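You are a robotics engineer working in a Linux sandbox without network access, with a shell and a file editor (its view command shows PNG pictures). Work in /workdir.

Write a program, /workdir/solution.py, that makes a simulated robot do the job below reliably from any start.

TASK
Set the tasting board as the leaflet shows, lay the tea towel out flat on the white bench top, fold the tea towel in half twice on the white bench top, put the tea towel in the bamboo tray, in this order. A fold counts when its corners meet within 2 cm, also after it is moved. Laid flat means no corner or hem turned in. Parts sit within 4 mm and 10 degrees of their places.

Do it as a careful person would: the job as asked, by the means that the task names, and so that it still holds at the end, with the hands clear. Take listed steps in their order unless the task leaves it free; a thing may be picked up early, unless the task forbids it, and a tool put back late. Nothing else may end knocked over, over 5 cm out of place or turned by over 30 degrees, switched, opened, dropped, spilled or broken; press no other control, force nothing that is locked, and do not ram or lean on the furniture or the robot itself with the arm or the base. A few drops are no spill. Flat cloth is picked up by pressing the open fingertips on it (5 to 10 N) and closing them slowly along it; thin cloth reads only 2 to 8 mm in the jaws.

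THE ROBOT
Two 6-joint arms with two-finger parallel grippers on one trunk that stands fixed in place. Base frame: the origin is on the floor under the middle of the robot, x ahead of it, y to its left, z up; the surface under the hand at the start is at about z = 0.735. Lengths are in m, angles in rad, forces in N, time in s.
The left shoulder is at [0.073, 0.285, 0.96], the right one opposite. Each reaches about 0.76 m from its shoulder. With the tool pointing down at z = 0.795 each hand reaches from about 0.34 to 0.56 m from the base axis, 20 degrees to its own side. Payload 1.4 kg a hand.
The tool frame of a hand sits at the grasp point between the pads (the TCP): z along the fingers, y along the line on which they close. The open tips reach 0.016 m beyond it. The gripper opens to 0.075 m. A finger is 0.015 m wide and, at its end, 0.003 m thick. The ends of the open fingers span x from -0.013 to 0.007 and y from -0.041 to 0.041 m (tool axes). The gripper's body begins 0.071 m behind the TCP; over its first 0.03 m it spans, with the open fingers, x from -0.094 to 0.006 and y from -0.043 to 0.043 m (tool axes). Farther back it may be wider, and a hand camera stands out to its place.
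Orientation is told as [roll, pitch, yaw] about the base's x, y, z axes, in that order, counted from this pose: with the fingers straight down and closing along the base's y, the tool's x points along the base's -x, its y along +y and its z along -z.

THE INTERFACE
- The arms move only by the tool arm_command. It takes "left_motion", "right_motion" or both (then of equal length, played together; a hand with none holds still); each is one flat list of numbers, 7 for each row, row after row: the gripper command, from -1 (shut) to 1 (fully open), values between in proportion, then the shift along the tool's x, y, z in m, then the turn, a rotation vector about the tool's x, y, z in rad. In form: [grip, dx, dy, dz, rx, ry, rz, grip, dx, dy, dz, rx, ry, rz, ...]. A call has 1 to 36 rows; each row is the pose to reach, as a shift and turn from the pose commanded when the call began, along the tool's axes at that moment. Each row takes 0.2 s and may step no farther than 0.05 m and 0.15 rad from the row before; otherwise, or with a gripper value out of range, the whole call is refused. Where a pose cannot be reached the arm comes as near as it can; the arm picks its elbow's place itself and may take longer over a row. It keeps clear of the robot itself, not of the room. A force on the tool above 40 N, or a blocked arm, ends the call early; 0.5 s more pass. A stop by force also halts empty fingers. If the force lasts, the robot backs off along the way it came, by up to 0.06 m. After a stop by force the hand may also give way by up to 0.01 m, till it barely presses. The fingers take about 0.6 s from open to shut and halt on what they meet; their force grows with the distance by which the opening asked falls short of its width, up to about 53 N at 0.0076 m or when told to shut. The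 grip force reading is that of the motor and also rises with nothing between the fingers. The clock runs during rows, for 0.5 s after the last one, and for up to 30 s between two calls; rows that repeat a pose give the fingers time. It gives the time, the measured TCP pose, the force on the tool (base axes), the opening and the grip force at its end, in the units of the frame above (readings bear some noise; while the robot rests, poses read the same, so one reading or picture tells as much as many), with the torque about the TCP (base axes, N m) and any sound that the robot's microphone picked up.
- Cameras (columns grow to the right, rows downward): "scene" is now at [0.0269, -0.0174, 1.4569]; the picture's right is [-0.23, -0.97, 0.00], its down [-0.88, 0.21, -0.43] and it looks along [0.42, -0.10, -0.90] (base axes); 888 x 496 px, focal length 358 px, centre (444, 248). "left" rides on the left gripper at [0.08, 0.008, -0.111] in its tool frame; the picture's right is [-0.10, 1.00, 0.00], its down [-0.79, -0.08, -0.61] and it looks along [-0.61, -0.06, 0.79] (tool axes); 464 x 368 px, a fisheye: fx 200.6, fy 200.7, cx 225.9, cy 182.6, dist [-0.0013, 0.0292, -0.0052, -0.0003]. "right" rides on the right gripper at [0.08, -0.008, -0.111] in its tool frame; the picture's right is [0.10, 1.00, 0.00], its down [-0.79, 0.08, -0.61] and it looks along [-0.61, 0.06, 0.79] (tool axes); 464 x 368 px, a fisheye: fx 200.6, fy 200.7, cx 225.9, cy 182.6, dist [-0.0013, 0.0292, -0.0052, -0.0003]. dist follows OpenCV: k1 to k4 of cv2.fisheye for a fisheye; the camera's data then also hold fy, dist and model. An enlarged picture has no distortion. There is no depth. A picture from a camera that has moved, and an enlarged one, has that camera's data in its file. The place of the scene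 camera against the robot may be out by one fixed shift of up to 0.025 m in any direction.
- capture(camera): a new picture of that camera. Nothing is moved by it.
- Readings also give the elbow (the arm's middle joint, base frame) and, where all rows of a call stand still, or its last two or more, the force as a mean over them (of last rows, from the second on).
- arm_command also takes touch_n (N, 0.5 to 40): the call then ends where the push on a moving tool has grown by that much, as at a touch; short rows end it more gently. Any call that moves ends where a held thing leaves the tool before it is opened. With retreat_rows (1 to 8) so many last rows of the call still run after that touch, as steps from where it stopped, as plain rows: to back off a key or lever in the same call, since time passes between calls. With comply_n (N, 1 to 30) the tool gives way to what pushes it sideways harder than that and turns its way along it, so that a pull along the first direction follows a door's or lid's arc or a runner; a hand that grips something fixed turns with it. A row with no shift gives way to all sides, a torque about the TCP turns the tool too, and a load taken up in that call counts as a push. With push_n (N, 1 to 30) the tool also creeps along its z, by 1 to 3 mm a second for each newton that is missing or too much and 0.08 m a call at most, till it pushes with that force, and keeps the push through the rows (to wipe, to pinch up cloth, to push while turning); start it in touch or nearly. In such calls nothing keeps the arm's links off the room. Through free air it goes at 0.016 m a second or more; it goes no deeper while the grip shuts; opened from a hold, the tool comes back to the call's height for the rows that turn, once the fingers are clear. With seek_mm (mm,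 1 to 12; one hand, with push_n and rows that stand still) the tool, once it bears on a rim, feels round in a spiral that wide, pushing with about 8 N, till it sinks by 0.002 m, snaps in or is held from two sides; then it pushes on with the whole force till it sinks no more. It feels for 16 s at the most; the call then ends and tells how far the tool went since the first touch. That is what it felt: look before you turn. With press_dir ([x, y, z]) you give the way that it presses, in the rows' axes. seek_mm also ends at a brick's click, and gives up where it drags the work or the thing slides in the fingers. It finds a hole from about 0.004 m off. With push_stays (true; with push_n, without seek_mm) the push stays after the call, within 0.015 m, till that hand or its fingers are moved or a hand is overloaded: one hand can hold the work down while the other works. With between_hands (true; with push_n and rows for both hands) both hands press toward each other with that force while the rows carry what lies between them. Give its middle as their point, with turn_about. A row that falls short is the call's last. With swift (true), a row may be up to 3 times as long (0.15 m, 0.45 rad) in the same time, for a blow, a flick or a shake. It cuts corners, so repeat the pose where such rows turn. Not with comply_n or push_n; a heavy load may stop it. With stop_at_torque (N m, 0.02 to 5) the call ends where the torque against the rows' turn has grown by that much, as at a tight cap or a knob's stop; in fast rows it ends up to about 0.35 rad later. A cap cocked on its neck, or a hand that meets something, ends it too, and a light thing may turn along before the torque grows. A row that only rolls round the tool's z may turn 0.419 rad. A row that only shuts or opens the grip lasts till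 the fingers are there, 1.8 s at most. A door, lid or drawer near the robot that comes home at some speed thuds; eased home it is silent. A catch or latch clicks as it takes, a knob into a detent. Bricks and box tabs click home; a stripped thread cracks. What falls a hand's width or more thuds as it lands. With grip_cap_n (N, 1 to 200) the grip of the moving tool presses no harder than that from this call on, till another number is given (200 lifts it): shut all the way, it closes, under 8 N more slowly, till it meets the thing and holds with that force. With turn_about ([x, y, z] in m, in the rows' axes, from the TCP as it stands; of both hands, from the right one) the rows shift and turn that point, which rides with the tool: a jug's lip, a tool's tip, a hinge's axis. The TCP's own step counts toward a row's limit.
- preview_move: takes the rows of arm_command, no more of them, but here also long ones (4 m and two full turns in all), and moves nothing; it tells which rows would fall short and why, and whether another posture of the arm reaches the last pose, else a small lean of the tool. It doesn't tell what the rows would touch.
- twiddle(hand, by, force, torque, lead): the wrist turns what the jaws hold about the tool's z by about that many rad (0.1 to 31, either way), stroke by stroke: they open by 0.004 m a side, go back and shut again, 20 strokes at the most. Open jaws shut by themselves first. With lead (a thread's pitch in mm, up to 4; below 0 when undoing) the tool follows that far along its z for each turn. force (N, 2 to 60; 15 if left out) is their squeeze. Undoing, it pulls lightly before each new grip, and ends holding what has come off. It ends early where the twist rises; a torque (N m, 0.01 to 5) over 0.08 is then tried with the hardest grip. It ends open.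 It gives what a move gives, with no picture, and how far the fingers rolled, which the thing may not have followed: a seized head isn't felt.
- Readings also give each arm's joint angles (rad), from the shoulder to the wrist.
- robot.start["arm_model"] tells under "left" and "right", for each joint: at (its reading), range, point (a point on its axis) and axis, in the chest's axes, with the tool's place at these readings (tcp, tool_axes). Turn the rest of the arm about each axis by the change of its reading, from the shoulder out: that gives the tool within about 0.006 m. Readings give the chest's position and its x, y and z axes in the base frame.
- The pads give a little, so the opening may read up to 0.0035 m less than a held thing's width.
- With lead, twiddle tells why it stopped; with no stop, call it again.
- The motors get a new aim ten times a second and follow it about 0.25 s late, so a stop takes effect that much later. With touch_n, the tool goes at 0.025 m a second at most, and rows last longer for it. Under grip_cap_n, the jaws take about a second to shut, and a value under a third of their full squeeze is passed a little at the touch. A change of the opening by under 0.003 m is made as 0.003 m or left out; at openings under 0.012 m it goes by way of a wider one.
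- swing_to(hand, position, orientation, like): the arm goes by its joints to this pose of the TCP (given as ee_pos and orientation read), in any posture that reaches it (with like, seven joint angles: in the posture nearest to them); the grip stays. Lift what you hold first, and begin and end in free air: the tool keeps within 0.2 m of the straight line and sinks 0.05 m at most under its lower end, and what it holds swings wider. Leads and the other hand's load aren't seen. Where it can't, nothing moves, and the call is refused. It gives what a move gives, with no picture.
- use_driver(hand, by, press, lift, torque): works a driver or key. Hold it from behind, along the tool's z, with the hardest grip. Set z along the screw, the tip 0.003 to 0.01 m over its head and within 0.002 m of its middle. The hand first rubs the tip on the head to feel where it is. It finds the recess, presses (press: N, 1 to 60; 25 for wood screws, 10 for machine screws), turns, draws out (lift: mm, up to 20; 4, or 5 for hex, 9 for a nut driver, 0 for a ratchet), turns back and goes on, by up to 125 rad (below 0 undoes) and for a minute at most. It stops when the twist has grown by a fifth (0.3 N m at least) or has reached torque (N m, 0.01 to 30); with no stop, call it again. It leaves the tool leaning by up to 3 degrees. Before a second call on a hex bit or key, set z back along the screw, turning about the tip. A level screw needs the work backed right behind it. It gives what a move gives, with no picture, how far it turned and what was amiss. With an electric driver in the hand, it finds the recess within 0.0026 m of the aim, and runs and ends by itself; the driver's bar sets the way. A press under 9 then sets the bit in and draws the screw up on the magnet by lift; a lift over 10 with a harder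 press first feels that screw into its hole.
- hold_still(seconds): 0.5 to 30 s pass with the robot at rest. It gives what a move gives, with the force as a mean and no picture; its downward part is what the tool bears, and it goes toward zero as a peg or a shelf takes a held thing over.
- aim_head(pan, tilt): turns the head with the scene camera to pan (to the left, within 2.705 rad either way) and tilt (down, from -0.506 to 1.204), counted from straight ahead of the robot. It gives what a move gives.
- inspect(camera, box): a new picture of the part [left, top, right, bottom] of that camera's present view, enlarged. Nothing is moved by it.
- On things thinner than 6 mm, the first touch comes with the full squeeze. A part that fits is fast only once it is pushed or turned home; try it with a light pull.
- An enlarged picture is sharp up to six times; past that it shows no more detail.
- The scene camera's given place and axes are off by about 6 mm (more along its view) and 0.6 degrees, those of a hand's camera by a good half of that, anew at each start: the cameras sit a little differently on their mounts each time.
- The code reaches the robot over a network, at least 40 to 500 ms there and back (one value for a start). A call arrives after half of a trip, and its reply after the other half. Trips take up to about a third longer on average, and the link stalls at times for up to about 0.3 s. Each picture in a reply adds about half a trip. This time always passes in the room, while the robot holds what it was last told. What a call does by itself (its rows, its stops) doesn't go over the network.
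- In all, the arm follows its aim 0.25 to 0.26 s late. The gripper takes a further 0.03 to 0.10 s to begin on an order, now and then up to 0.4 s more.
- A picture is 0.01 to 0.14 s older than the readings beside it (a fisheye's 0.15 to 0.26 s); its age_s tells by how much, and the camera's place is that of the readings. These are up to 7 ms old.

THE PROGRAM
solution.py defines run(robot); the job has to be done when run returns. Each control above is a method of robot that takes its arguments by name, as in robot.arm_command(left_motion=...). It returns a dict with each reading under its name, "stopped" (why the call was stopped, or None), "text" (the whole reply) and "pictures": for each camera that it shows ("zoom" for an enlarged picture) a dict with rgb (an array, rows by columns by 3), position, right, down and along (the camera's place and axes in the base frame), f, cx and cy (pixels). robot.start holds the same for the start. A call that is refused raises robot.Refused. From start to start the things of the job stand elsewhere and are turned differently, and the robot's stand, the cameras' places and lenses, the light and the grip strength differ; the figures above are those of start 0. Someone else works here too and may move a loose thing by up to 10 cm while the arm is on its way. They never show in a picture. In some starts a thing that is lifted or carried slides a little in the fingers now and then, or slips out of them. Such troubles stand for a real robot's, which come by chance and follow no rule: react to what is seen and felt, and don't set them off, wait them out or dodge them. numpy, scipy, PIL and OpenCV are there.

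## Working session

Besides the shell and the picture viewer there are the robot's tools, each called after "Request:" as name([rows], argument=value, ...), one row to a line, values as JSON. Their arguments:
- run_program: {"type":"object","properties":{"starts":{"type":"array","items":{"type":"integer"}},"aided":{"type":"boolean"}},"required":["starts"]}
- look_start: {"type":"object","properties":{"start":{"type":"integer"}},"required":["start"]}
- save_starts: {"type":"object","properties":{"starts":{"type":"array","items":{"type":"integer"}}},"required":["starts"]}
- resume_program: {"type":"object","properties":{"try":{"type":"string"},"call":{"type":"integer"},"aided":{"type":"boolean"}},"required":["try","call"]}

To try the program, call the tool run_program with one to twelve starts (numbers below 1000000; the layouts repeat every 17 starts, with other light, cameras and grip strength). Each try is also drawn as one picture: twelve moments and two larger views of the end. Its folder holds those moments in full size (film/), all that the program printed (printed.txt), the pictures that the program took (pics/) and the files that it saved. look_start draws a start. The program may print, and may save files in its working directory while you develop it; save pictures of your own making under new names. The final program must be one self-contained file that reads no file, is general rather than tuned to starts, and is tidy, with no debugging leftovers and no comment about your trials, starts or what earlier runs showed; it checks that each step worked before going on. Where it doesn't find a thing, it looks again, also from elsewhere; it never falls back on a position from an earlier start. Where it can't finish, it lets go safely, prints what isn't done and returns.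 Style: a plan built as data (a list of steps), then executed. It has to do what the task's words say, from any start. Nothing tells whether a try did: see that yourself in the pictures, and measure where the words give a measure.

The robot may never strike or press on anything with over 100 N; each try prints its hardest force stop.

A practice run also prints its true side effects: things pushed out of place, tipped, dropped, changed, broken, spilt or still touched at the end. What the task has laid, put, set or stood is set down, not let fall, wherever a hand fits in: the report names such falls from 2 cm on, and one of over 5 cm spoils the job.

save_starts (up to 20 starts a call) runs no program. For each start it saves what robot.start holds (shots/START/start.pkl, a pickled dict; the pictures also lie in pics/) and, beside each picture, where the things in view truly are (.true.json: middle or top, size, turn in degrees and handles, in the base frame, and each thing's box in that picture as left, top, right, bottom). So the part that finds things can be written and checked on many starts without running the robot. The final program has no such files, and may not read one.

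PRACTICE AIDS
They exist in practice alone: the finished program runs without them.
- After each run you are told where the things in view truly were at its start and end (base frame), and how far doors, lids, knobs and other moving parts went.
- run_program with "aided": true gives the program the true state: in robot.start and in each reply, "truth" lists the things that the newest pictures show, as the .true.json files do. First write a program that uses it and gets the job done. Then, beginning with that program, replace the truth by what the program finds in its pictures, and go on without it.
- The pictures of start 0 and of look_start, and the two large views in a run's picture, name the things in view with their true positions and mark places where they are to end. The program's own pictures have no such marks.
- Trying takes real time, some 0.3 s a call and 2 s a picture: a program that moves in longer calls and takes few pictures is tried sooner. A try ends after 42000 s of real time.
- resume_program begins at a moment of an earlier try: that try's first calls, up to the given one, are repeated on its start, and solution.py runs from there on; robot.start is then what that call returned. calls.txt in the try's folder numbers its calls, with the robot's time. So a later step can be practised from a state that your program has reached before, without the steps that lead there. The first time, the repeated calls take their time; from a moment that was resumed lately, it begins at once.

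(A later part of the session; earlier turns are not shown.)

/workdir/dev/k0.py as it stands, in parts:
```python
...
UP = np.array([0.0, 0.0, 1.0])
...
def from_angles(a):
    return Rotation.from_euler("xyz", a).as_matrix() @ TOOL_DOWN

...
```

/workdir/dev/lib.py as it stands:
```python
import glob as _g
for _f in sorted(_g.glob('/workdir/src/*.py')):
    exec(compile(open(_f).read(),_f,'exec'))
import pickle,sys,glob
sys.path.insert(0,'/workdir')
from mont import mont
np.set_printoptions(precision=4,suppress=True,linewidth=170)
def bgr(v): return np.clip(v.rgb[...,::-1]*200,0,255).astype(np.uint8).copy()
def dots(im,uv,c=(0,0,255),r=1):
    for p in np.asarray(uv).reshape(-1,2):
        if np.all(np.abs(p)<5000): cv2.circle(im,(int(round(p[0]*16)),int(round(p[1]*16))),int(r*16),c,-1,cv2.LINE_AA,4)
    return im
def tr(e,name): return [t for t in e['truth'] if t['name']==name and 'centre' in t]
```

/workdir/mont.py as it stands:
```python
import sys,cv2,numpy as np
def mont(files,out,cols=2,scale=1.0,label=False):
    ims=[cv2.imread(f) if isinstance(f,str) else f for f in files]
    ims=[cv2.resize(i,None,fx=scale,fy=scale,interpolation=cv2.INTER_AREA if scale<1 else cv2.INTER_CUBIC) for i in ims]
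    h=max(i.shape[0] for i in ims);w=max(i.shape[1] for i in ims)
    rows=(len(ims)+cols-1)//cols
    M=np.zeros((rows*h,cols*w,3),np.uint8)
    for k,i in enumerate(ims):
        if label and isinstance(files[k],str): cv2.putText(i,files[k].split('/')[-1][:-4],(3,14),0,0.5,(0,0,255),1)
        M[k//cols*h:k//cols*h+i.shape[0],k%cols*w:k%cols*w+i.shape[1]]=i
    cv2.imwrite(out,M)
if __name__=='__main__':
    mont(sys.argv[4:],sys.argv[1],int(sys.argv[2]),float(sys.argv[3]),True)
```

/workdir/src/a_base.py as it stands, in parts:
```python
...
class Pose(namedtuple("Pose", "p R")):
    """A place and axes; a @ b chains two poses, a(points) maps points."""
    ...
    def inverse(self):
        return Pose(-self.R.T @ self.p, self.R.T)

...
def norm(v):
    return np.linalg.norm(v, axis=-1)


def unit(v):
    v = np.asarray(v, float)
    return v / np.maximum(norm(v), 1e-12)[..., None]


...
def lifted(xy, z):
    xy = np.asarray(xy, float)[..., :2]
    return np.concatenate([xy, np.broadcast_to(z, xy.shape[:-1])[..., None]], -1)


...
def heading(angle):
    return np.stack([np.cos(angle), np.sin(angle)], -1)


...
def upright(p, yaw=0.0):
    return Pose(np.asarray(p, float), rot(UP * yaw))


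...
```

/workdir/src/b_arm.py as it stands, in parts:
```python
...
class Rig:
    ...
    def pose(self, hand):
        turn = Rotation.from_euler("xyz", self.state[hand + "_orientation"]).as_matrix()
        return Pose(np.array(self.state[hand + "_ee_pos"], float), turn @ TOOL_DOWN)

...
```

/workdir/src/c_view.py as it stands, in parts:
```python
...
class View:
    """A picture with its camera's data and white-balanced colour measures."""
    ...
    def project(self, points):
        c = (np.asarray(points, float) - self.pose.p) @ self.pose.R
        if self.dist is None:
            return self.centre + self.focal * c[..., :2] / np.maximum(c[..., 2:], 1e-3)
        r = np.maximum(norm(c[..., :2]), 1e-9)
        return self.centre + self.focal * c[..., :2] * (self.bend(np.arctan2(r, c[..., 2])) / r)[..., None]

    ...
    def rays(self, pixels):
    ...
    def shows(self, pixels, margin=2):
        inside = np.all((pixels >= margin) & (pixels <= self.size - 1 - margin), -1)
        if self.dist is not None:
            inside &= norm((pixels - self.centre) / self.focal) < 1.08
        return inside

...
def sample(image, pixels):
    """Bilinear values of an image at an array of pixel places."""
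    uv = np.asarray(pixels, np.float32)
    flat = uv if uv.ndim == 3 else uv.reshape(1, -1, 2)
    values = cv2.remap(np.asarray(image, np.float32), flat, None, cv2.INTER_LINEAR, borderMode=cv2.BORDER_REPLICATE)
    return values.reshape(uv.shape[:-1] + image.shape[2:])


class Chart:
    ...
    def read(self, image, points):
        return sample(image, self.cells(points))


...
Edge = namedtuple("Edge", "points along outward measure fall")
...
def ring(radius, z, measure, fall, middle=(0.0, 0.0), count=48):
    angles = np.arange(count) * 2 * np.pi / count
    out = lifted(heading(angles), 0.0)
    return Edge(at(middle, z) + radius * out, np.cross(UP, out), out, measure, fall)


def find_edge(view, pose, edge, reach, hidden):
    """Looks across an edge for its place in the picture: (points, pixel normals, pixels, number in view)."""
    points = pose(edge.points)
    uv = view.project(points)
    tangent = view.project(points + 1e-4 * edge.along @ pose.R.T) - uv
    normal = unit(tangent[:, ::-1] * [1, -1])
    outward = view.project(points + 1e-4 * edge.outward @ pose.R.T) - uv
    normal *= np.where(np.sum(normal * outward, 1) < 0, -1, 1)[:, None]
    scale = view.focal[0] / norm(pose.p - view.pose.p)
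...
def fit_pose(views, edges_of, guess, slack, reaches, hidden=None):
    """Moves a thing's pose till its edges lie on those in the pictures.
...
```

View /workdir/pics/a.png

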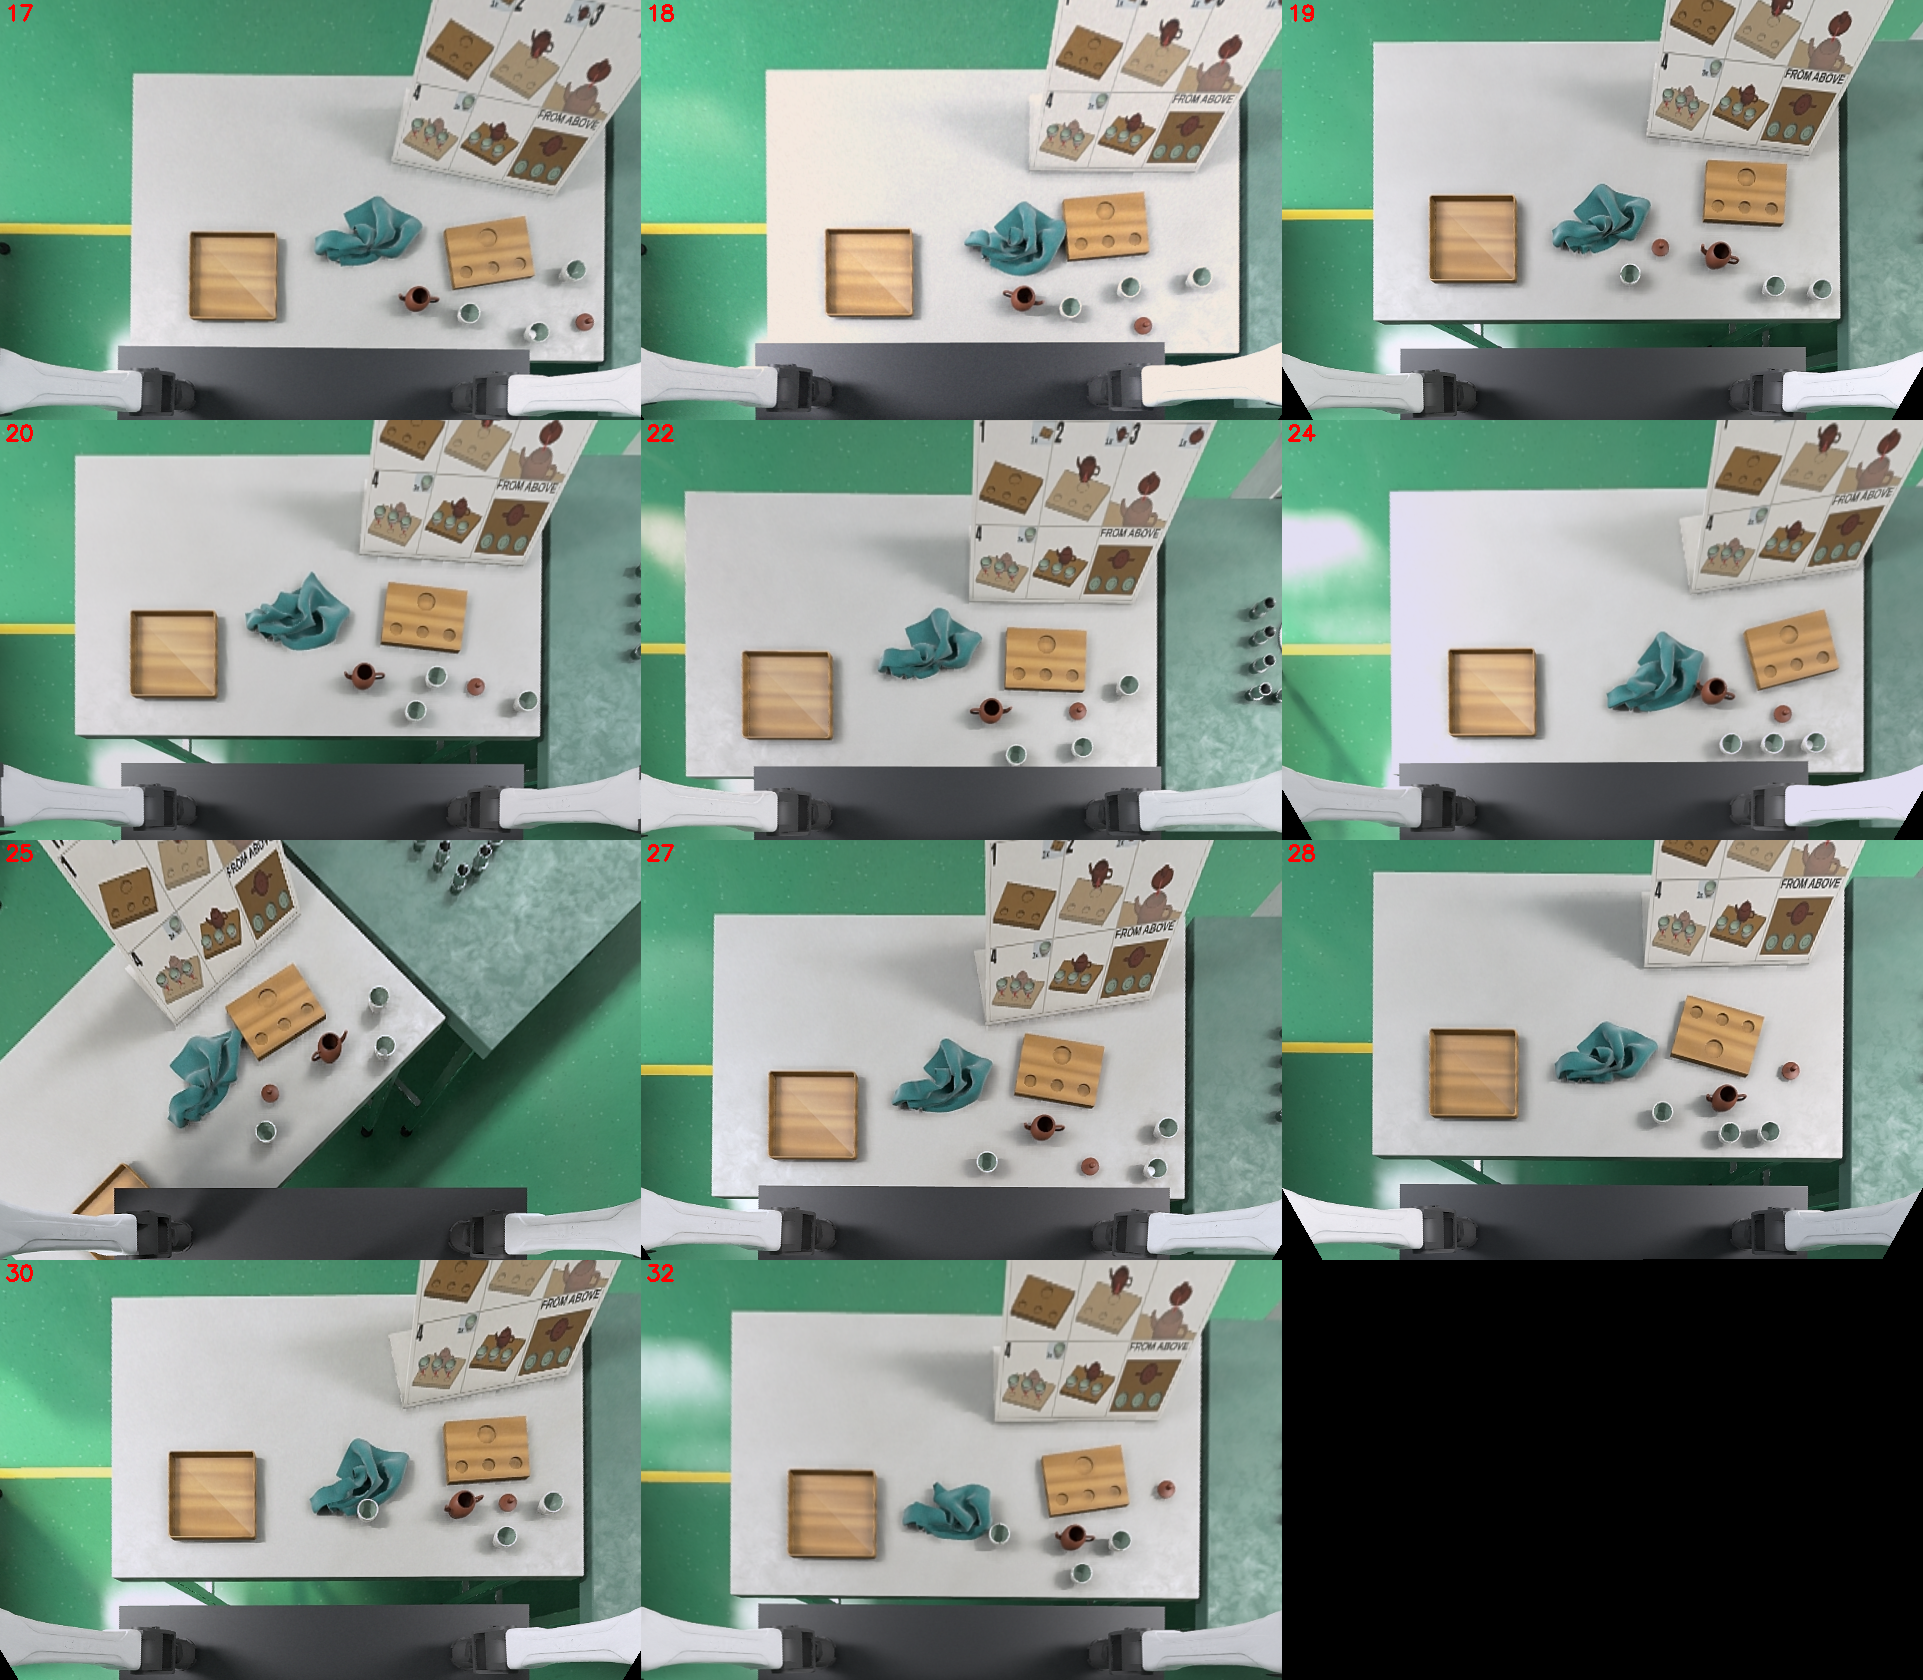

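```bash
cd /workdir/dev; cat > t3.py <<'E'
from lib import *
L=pickle.load(open('../runs/004_start3/log.pkl','rb'))
ims=[]
for i,e in enumerate(L):
    if e['cam']=='left' and e['pic'].get('model')!='fisheye':
        v=View(e['pic'],View(L[i-1]['pic']).white); tcp=np.array(e['state']['right_ee_pos'])
        t=min([t for t in e['truth'] if 'centre' in t],key=lambda t:norm(np.array(t['centre'])-tcp)); print(i,t,tcp,v.pose.p)
        c=np.array(t['centre']); d=unit(at(c-v.pose.p,0))
        a=at(heading(np.radians(t['yaw'])),0) if 'clay' in t['name'] else np.cross(d,UP)
        u=np.arange(-65,65,.125)*1e-3; w=np.arange(45,-45,-.125)*1e-3
        P=c+u[None,:,None]*a+w[:,None,None]*UP
        im=np.clip(sample(v.rgb,v.project(P))[...,::-1]*330,0,255).astype(np.uint8)
        for k in range(0,1040,40): im[::2,k]=(255,255,0) if k%80 else (0,255,255)
        for k in range(0,720,40): im[k,::2]=(255,255,0) if k%80 else (0,255,255)
        ims.append(im)
mont([ims[2],ims[1][100:560,260:860],ims[0][100:620,260:860]],'../pics/a.png',2,1)
E
python3 t3.py
```

```text
6 {'name': 'tasting cup', 'centre': [0.444, -0.103, 0.872], 'size': [0.05, 0.05, 0.035], 'yaw': 135.0, 'tilt': 2, 'foot_top_z': [0.853, 0.89]} [ 0.4491 -0.1009  0.8816] [0.3918 0.194  0.8979]
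14 {'name': 'teapot lid', 'centre': [0.446, -0.101, 0.866], 'size': [0.044, 0.044, 0.027], 'yaw': -63.0, 'tilt': 2, 'foot_top_z': [0.852, 0.88]} [ 0.4496 -0.0997  0.8828] [0.3917 0.1942 0.8978]
22 {'name': 'clay teapot', 'centre': [0.45, -0.098, 0.881], 'size': [0.104, 0.058, 0.048], 'yaw': -146.0, 'tilt': 2, 'foot_top_z': [0.855, 0.907]} [ 0.4497 -0.0979  0.8803] [0.3918 0.1944 0.8978]
```

View /workdir/pics/a.png

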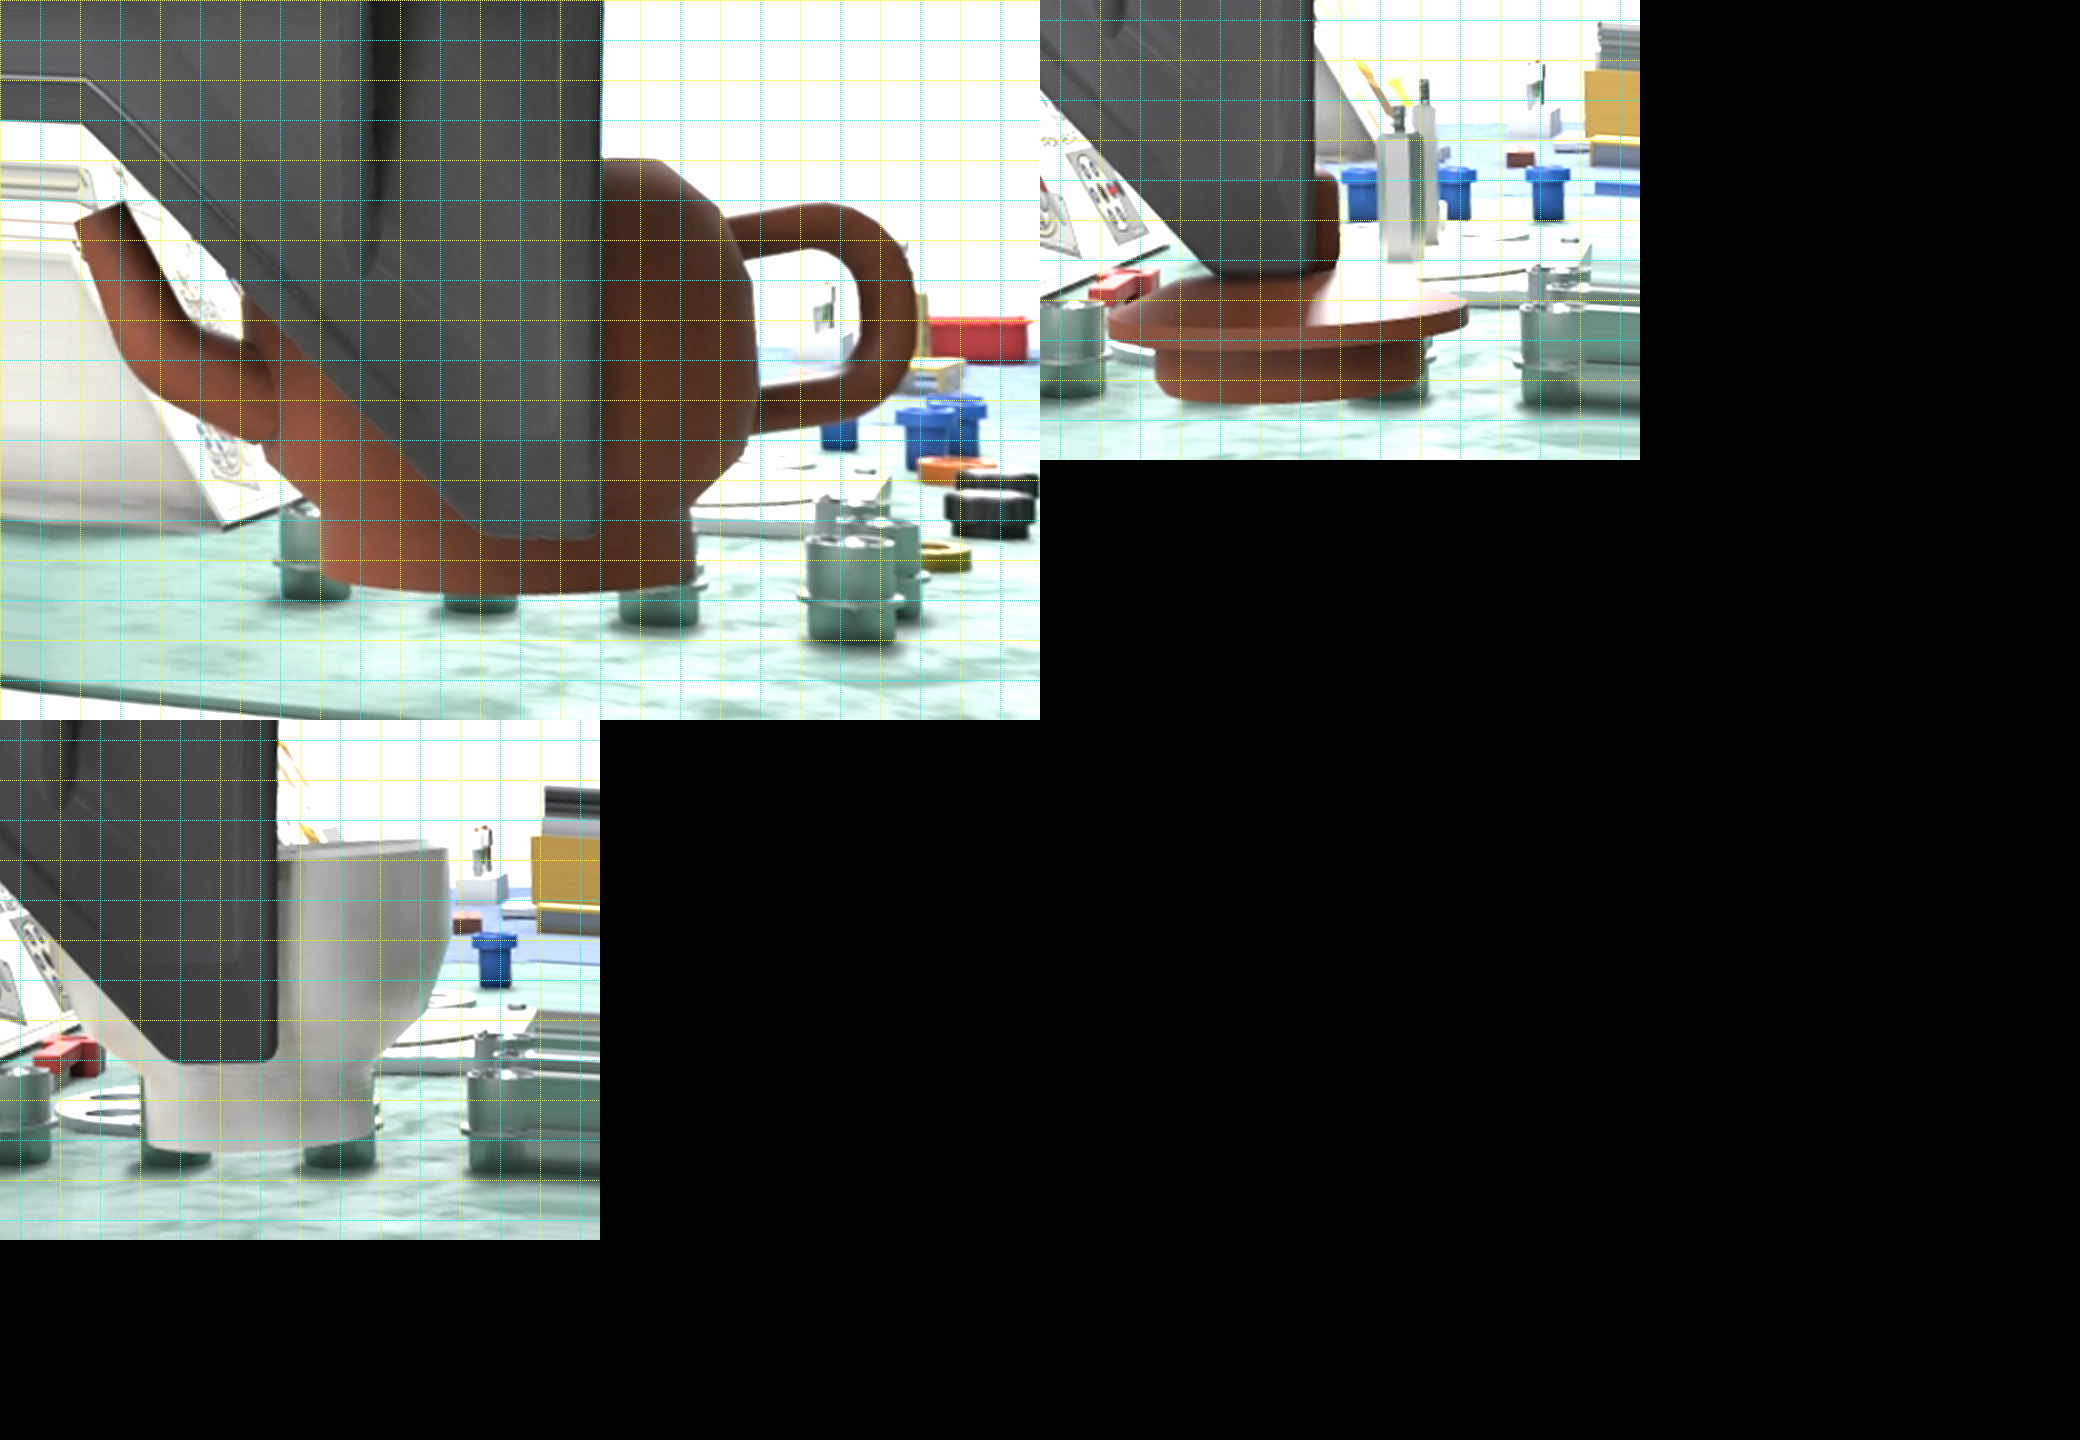

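```bash
cd /workdir/dev; cat > t3.py <<'E'
from lib import *
for d in sorted(glob.glob('../runs/008_*'))[:5]+['../runs/004_start3']:
    L=pickle.load(open(d+'/log.pkl','rb')); out=[]
    for i,e in enumerate(L[:-1]):
        if e['pic'].get('model')=='fisheye' or i==0:
            v=View(e['pic']); z=View(L[i+1]['pic'],v.white)
            if norm(v.pose.p-z.pose.p)>1e-3 or z.dist is not None or v.focal[0]==z.focal[0]: continue
            g=np.stack(np.meshgrid(np.arange(z.size[0]),np.arange(z.size[1])),-1).astype(float)
            uv=v.project(z.pose.p+z.rays(g)); zl=cv2.GaussianBlur(z.light,(0,0),1.5)
            def err(s):
                a=cv2.GaussianBlur(sample(v.light,uv+s),(0,0),1.0); ok=v.shows(uv,3)
                A=np.stack([a[ok],np.ones(ok.sum())],1); return (A@np.linalg.lstsq(A,zl[ok],rcond=None)[0]-zl[ok])
            from scipy.optimize import least_squares
            r=least_squares(lambda s:err(s-1),[1.1,1.1],diff_step=0.1)
            out.append(f"{e['cam'][0]} {np.round(r.x-1,2)} f{z.focal[0]:.0f}")
    print(d[-2:],' | '.join(out), {k:v for k,v in L[-1]['pic'].items() if k in('cx','cy','f','age_s')})
E
python3 t3.py
```

```text
17 s [ 0.12 -0.07] f1639 | r [-0.1  -0.01] f293 | r [-0.03  0.01] f278 | r [-0.11 -0.02] f414 | r [-0.1   0.05] f338 | r [0.12 0.05] f324 {'f': 323.5, 'cx': 231.6, 'cy': 487.0, 'age_s': 0.212}
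18 s [ 0.02 -0.12] f1736 | r [0.05 0.17] f318 | r [0.95 0.91] f176 | r [ 0.07 -0.4 ] f299 | r [-0.02  0.34] f256 | r [-0.01 -0.1 ] f235 {'f': 235.2, 'cx': 199.7, 'cy': 436.3, 'age_s': 0.22}
19 s [ 0.07 -0.12] f1953 | r [-0.06  0.21] f288 | r [-0.17  0.19] f179 | r [ 0.18 -0.06] f184 | r [0.12 0.21] f251 | r [-0.13  1.47] f336 {'f': 335.7, 'cx': 137.4, 'cy': 474.4, 'age_s': 0.234}
20 s [ 0.06 -0.16] f1909 | r [0.13 0.06] f358 | r [0.51 0.2 ] f247 | r [-0.    0.06] f358 | r [-0.1   0.07] f328 | r [ 0.06 -0.59] f353 {'f': 353.1, 'cx': 332.9, 'cy': 419.5, 'age_s': 0.177}
22 s [ 0.06 -0.14] f1694 | r [0.13 0.04] f180 | r [0.03 0.11] f316 | r [1.   0.45] f274 {'f': 273.8, 'cx': 258.9, 'cy': 456.0, 'age_s': 0.23}
t3 r [-0.16 -0.09] f1128 | l [-0.11  0.05] f1731 | r [-0.04 -0.05] f1129 | l [-0.08  0.03] f1731 | r [-0.17 -0.01] f704 | l [-0.11 -0.1 ] f1147 {'f': 537.8, 'cx': 234.9, 'cy': 322.5, 'age_s': 0.193}
```

```bash
cd /workdir; python3 - <<'E'
s=open('src/c_view.py').read()
s=s.replace('''def find_edge(view''','''def silhouette(eye, cloud, measure, fall, count=64):
    """The outline of a convex cloud of points as seen from eye."""
    sight = unit(cloud.mean(0) - eye)
    side = unit(np.cross(sight, [0.0, 1.0, 0.001]))
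    out = heading(np.arange(count) * 2 * np.pi / count) @ np.array([side, np.cross(sight, side)])
    rays = (cloud - eye) / ((cloud - eye) @ sight)[:, None]
    return Edge(cloud[(rays @ out.T).argmax(0)], np.cross(sight, out), out, measure, fall)


def find_edge(view''')
open('src/c_view.py','w').write(s)
E
cat > src/d_things.py <<'E'
# ---------------------------------------------------------------- the things

# The board's own axes: origin in the middle of its top, the cup row on the -y side.
BOARD_HALF, BOARD_THICK, SEAT_DEPTH = np.array([0.1, 0.075]), 0.016, 0.005
BOARD_Z = BENCH_Z + BOARD_THICK
POT_SEAT = np.array([0.0, 0.036])
CUP_SEATS = np.array([[-0.0673, -0.0405], [0.0, -0.0405], [0.0673, -0.0405]])
POT_SEAT_RADIUS, CUP_SEAT_RADIUS = 0.0228, 0.0158
TRAY_HALF, TRAY_RIM_Z, TRAY_FLOOR_Z = np.array([0.1075, 0.1075]), BENCH_Z + 0.022, BENCH_Z + 0.004
BENCH_HALF = np.array([0.34, 0.58])


def slab_edges(eye, half, thick, corner=0.006):
    """The outline of a wooden slab whose top is at its origin."""
    edges = []
    for axis, sign in itertools.product((0, 1), (-1, 1)):
        out = sign * np.eye(3)[axis]
        along = np.cross(UP, out)
        foot = -thick if eye @ out > half[axis] else 0.0
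        run = np.linspace(-1, 1, 30)[:, None] * (half[1 - axis] - corner)
        edges.append(Edge(out * half[axis] + run * along + UP * foot,
                          np.tile(along, (30, 1)), np.tile(out, (30, 1)), "warm", 0.03))
    return edges


def board_edges(eye, reach):
    edges = slab_edges(eye, BOARD_HALF, BOARD_THICK)
    if reach < 0.005:
        edges.append(ring(POT_SEAT_RADIUS, 0.0, "-light", 0.012, POT_SEAT))
        edges += [ring(CUP_SEAT_RADIUS, 0.0, "-light", 0.012, seat, 36) for seat in CUP_SEATS]
    return edges


def tray_edges(eye, reach):
    return slab_edges(eye, TRAY_HALF, TRAY_RIM_Z - BENCH_Z, 0.02)


def turned(profile):
    """Points on the round body with this profile of (radius, height), given in mm."""
    circle = heading(np.arange(90) * 2 * np.pi / 90)
    return np.concatenate([lifted(circle * r / 1000, z / 1000) for r, z in profile])


def tube(knots):
    """Balls (x, y, z, radius) along a line of (x, z, radius), given in mm."""
    knots = np.array(knots) / 1000
    steps = np.linspace(0, len(knots) - 1, 4 * len(knots))
    x, z, radius = (np.interp(steps, np.arange(len(knots)), column) for column in knots.T)
    return np.stack([x, 0 * x, z, radius], 1)


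# A part's own axes: origin in the middle of its foot; the pot's spout points along -x.
CUP_BODY = turned([(14.5, 0), (22, 18), (24.3, 26), (25, 35)])
POT_BODY = turned([(21.3, 0), (27.3, 13.8), (29, 22), (28.4, 33.8), (25, 42), (19.2, 48)])
LID_BODY = turned([(16.6, 0), (22, 7), (22, 9.3), (6.5, 25), (3, 27)])
POT_LIMBS = np.concatenate([
    tube([(28, 39.5, 3.2), (39.7, 41, 3.2), (46, 37, 3.2), (47.8, 29, 3.2), (46, 23, 3.2), (41.6, 20.3, 3.2), (30, 19, 3.2)]),
    tube([(-29, 20.5, 5.5), (-41.7, 26, 4.5), (-46, 33, 4), (-49.3, 41, 3.2)])])
CUP_MOUTH, POT_MOUTH = 0.0225, 0.018


def cup_edges(eye, reach):
    edges = [ring(CUP_MOUTH, 0.035, "green", 0.012, count=64)]
    if reach < 0.0025:
        edges.append(ring(CUP_MOUTH, 0.035, "-light", 0.03, count=64))
    return edges


def pot_edges(eye, reach):
    edges = [silhouette(eye, POT_BODY, "red", 0.04)]
    if reach < 0.005:
        edges.append(ring(POT_MOUTH, 0.048, "-light", 0.012))
    return edges


def lid_edges(eye, reach):
    return [silhouette(eye, LID_BODY, "red", 0.04)]


# held_at: the height at which the pads hold it; sunk: how far up the fingers that lies from their tips.
Kind = namedtuple("Kind", "name body edges radius height width held_at sunk")
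CUP = Kind("cup", CUP_BODY, cup_edges, 0.025, 0.035, 0.049, 0.028, 0.009)
POT = Kind("teapot", POT_BODY, pot_edges, 0.029, 0.048, 0.057, 0.027, 0.011)
LID = Kind("lid", LID_BODY, lid_edges, 0.022, 0.027, 0.0125, 0.022, 0.005)
E
cd dev; cat > t3.py <<'E'
from lib import *
import k0
L=pickle.load(open('../runs/004_start3/log.pkl','rb'))
ims=[]
for i,e in enumerate(L):
    if e['cam']=='right' and e['pic'].get('model')=='fisheye': white=View(e['pic']).white
    if e['cam']=='right' and e['pic'].get('model')!='fisheye':
        v=View(e['pic'],white); tool=Pose(np.array(e['state']['right_ee_pos']),k0.from_angles(e['state']['right_orientation']))
        t=min([t for t in e['truth'] if 'centre' in t],key=lambda t:norm(np.array(t['centre'])-tool.p))
        K={'tasting cup':CUP,'clay teapot':POT,'teapot lid':LID}[t['name']]
        g=upright(np.array(t['centre'])-UP*K.height/2,np.radians(t['yaw']))
        f=fit_pose([v],K.edges,g,[.01,.01,.01,.05,.05,0],[.012,.008,.004,.002,.001,.0007])
        rel=tool.inverse()@f.pose
        print(i,K.name,np.round((f.pose.p-g.p)*1e3,1),'tilt',np.round(np.degrees(f.pose.R[:2,2]),1),'in tool',np.round(rel(UP*K.held_at)*1e3,1),np.round(np.degrees(rel.R[:2,2]),1),round(f.share,2))
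        im=bgr(v)
        for ed in K.edges(f.pose.inverse()(v.pose.p),0.001):
            dots(im,v.project(f.pose(ed.points)),(255,0,0)); dots(im,find_edge(v,f.pose,ed,.0007,None)[2],(0,255,255))
        if K is POT: dots(im,v.project(f.pose(POT_LIMBS[:,:3])),(0,255,0))
        ims.append(im)
mont(ims,'../pics/a.png',4,1)
E
python3 t3.py
```

```text
2 cup [-6.7 -2.9 -2.4] tilt [2.2 1.7] in tool [ 1.7 -5.3 72.9] [-1.8  1.9] 0.99
3 cup [-5.1 -1.1 -2. ] tilt [2.3 1.7] in tool [6.6 1.3 3.3] [-2.7  1.5] 0.85
4 cup [-5.2 -1.1 -1.8] tilt [2.4 1.7] in tool [ 6.4 -0.2  1.5] [-2.9  1.3] 0.73
7 cup [-1.2  0.3 -2.5] tilt [1.7 1.6] in tool [5.5 0.7 1.6] [-2.4  1.3] 0.86
10 lid [-4.5 -2.1 -1.5] tilt [2.2 1.5] in tool [ 8.   1.1 80.6] [-3.1  1.2] 1.0
11 lid [-3.   0.1 -2.4] tilt [1.5 1.9] in tool [5.5 3.  6.9] [-2.2  1.6] 1.0
12 lid [-3.3 -1.2 -2.5] tilt [1.8 0.6] in tool [4.7 0.3 9.2] [-2.2  0.6] 0.88
15 lid [-0.8  0.8 -1.7] tilt [ 1.  -0.3] in tool [ 4.   0.6 10. ] [-1.2 -0.4] 0.88
18 teapot [1.4 0.6 3.2] tilt [ 0.  -1.5] in tool [-1.  -2.  66.8] [ 1.  -0.7] 0.8
19 teapot [1.  3.7 1.6] tilt [-0.1 -2.1] in tool [-0.1  1.8 -1.4] [ 1.1 -1. ] 0.69
20 teapot [1.1 2.5 3.2] tilt [-0.9 -0.8] in tool [ 0.4  0.7 -5.8] [0.4 0.4] 0.63
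23 teapot [-0.3  0.   1.3] tilt [-0.7  0. ] in tool [ 0.3  0.  -5. ] [0.1 0.3] 0.57
```

View /workdir/pics/a.png

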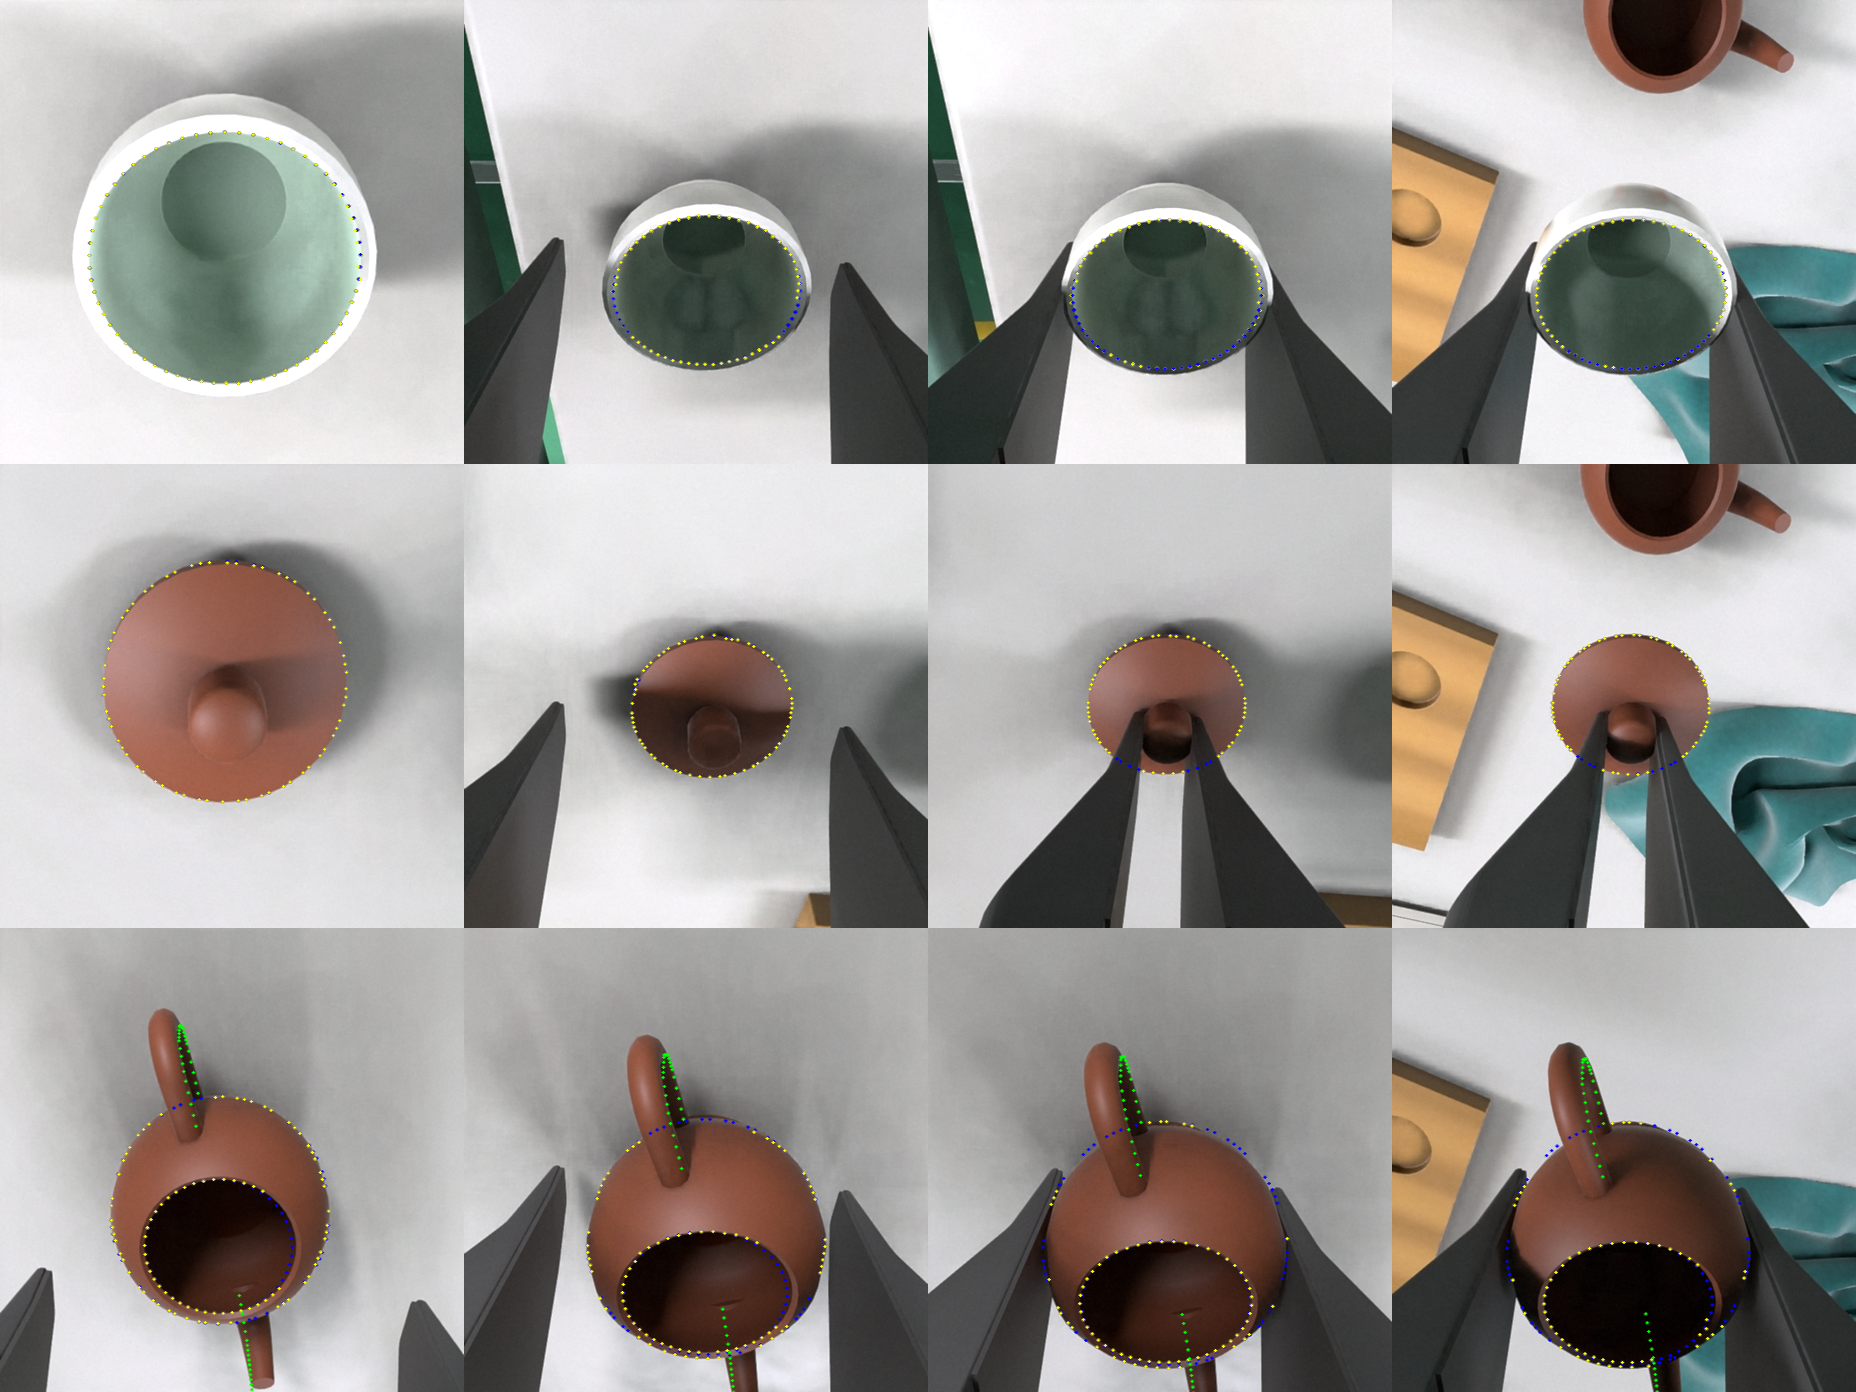

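```bash
cd /workdir/dev; cat > t3.py <<'E'
from lib import *
import lib,k0
from scipy.optimize import least_squares
L=pickle.load(open('../runs/004_start3/log.pkl','rb'))
D=[]
for i,e in enumerate(L):
    if e['cam']=='right' and e['pic'].get('model')=='fisheye': white=View(e['pic']).white
    if i in (18,19,20,23):
        t=tr(e,'clay teapot')[0]; D.append([View(e['pic'],white),upright(np.array(t['centre'])-UP*.024,np.radians(t['yaw']))])
x0=np.array([18.7,21.3,27.0,13.8,21,28.6,33.8,25,42,19.9])
def model(x):
    body=turned([(x[1],0),(x[2],x[3]),(29,x[4]),(x[5],x[6]),(x[7],x[8]),(x[9],48)])
    return lambda eye,reach:[silhouette(eye,body,'red',.04,128),ring(x[0]/1000,.048,'-light',.012,count=96)]
x=x0.copy()
for it in range(4):
    obs=[]
    for d in D:
        f=fit_pose([d[0]],model(x),d[1],[.01,.01,.01,.05,.05,0],[.008,.004,.002,.001,.001]); d[1]=f.pose
        o=[]
        for k,ed in enumerate(model(x)(f.pose.inverse()(d[0].pose.p),0)):
            pts,n,px,_=find_edge(d[0],f.pose,ed,.0012,None)
            idx=[int(np.argmin(norm(ed.points-p)+1e-3*norm(ed.along-ed.along[0])*0)) for p in pts]
            o.append((n,px))
        obs.append(o)
    def res(y):
        out=[(y[:10]-x0)*np.array([.3,1,.5,.3,.2,.5,.2,.5,.3,.3])]
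        body=turned([(y[1],0),(y[2],y[3]),(29,y[4]),(y[5],y[6]),(y[7],y[8]),(y[9],48)]); mouth=turned([(y[0],48)])
        for j,(d,o) in enumerate(zip(D,obs)):
            z=y[10+5*j:15+5*j]; P=Pose(d[1].p+z[:3]*1e-3,rot([z[3]*.01,z[4]*.01,0])@d[1].R)
            for cloud,(n,px) in zip((body,mouth),o):
                out.append(((d[0].project(P(cloud))@n.T).max(0)-np.sum(px*n,1))*.18)
        return np.concatenate(out)
    r=least_squares(res,np.r_[x,np.zeros(20)]+1e-9,loss='cauchy',f_scale=.15,diff_step=None); x=r.x[:10]
    print(np.round(x,2),np.median(np.abs(r.fun)).round(3))
for d in D: print(np.round((d[0].pose.inverse()@d[1]).p*1e3,1),np.round(np.degrees(d[1].R[:2,2]),1),np.round(d[1].p,4))
E
python3 t3.py
```

```text
[19.07 21.47 26.96 14.06 20.94 29.03 33.07 25.88 42.66 21.12] 0.038
[19.09 21.48 26.97 13.99 20.88 29.08 32.91 26.32 42.13 21.15] 0.031
[19.09 21.46 26.97 13.99 20.89 29.1  32.83 26.35 42.12 21.15] 0.031
[19.09 21.46 26.97 13.99 20.89 29.1  32.82 26.35 42.11 21.15] 0.03
[ -2.5 -63.1 214.7] [-0.6  1.7] [ 0.4011 -0.1026  0.7339]
[  1.7 -20.  158.4] [-0.5  1.5] [ 0.4002 -0.1002  0.7344]
[  0.4 -17.8 157.1] [-0.4  1.5] [ 0.4003 -0.0999  0.7345]
[  0.3 -17.8 157.4] [1.4 1. ] [ 0.4507 -0.0973  0.8551]
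```

```bash
cd /workdir; python3 - <<'E'
s=open('src/d_things.py').read()
s=s.replace("[(21.3, 0), (27.3, 13.8), (29, 22), (28.4, 33.8), (25, 42), (19.2, 48)]","[(21.4, 0), (27, 14), (29, 21), (29, 33), (26.3, 42), (21.1, 48)]").replace("0.0225, 0.018","0.0225, 0.0191")
open('src/d_things.py','w').write(s)
E
cd dev; cat > t3.py <<'E'
from lib import *
import k0
L=pickle.load(open('../runs/004_start3/log.pkl','rb'))
def fe(w,k=0.1):
    t=np.linspace(0.002,0.02,12); E=[]
    for s in (-1,1):
        a=np.stack([-0.0065-t,0*t+s*w/2,TIP-t],1); b=np.stack([0.0065+0*t,s*(w/2+0.003+k*t),TIP-t],1)
        E+=[a,b,np.array([[0.0065,s*w/2,TIP],[-0.0065,s*w/2,TIP],[0.0065,s*(w/2+.003),TIP]])]
    return np.concatenate(E)
ims=[]
for i in (3,12,19):
    e=L[i]; v=View(e['pic'],np.array([215,212,195.],np.float32)); tool=Pose(np.array(e['state']['right_ee_pos']),k0.from_angles(e['state']['right_orientation']))
    im=np.clip((v.rgb[...,::-1])**.6*230,0,255).astype(np.uint8); im=cv2.resize(im,None,fx=2,fy=2,interpolation=cv2.INTER_CUBIC)
    dots(im,v.project(tool(fe(e['state']['right_gripper_width'])))*2+.5,(0,0,255),1.5); ims.append(im[400:])
    print((tool.inverse()@v.pose).p)
mont(ims,'../pics/a.png',2,1)
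import json
print(set((t['top'][2]) for k in range(17) for t in json.load(open(f'../shots/{k}/pics/000_scene.true.json'))['things'] if t['name']=='white bench top'))
E
python3 t3.py
```

```text
[ 0.0807 -0.0077 -0.1101]
[ 0.0807 -0.0083 -0.1104]
[ 0.0808 -0.0077 -0.1097]
{0.735}
```

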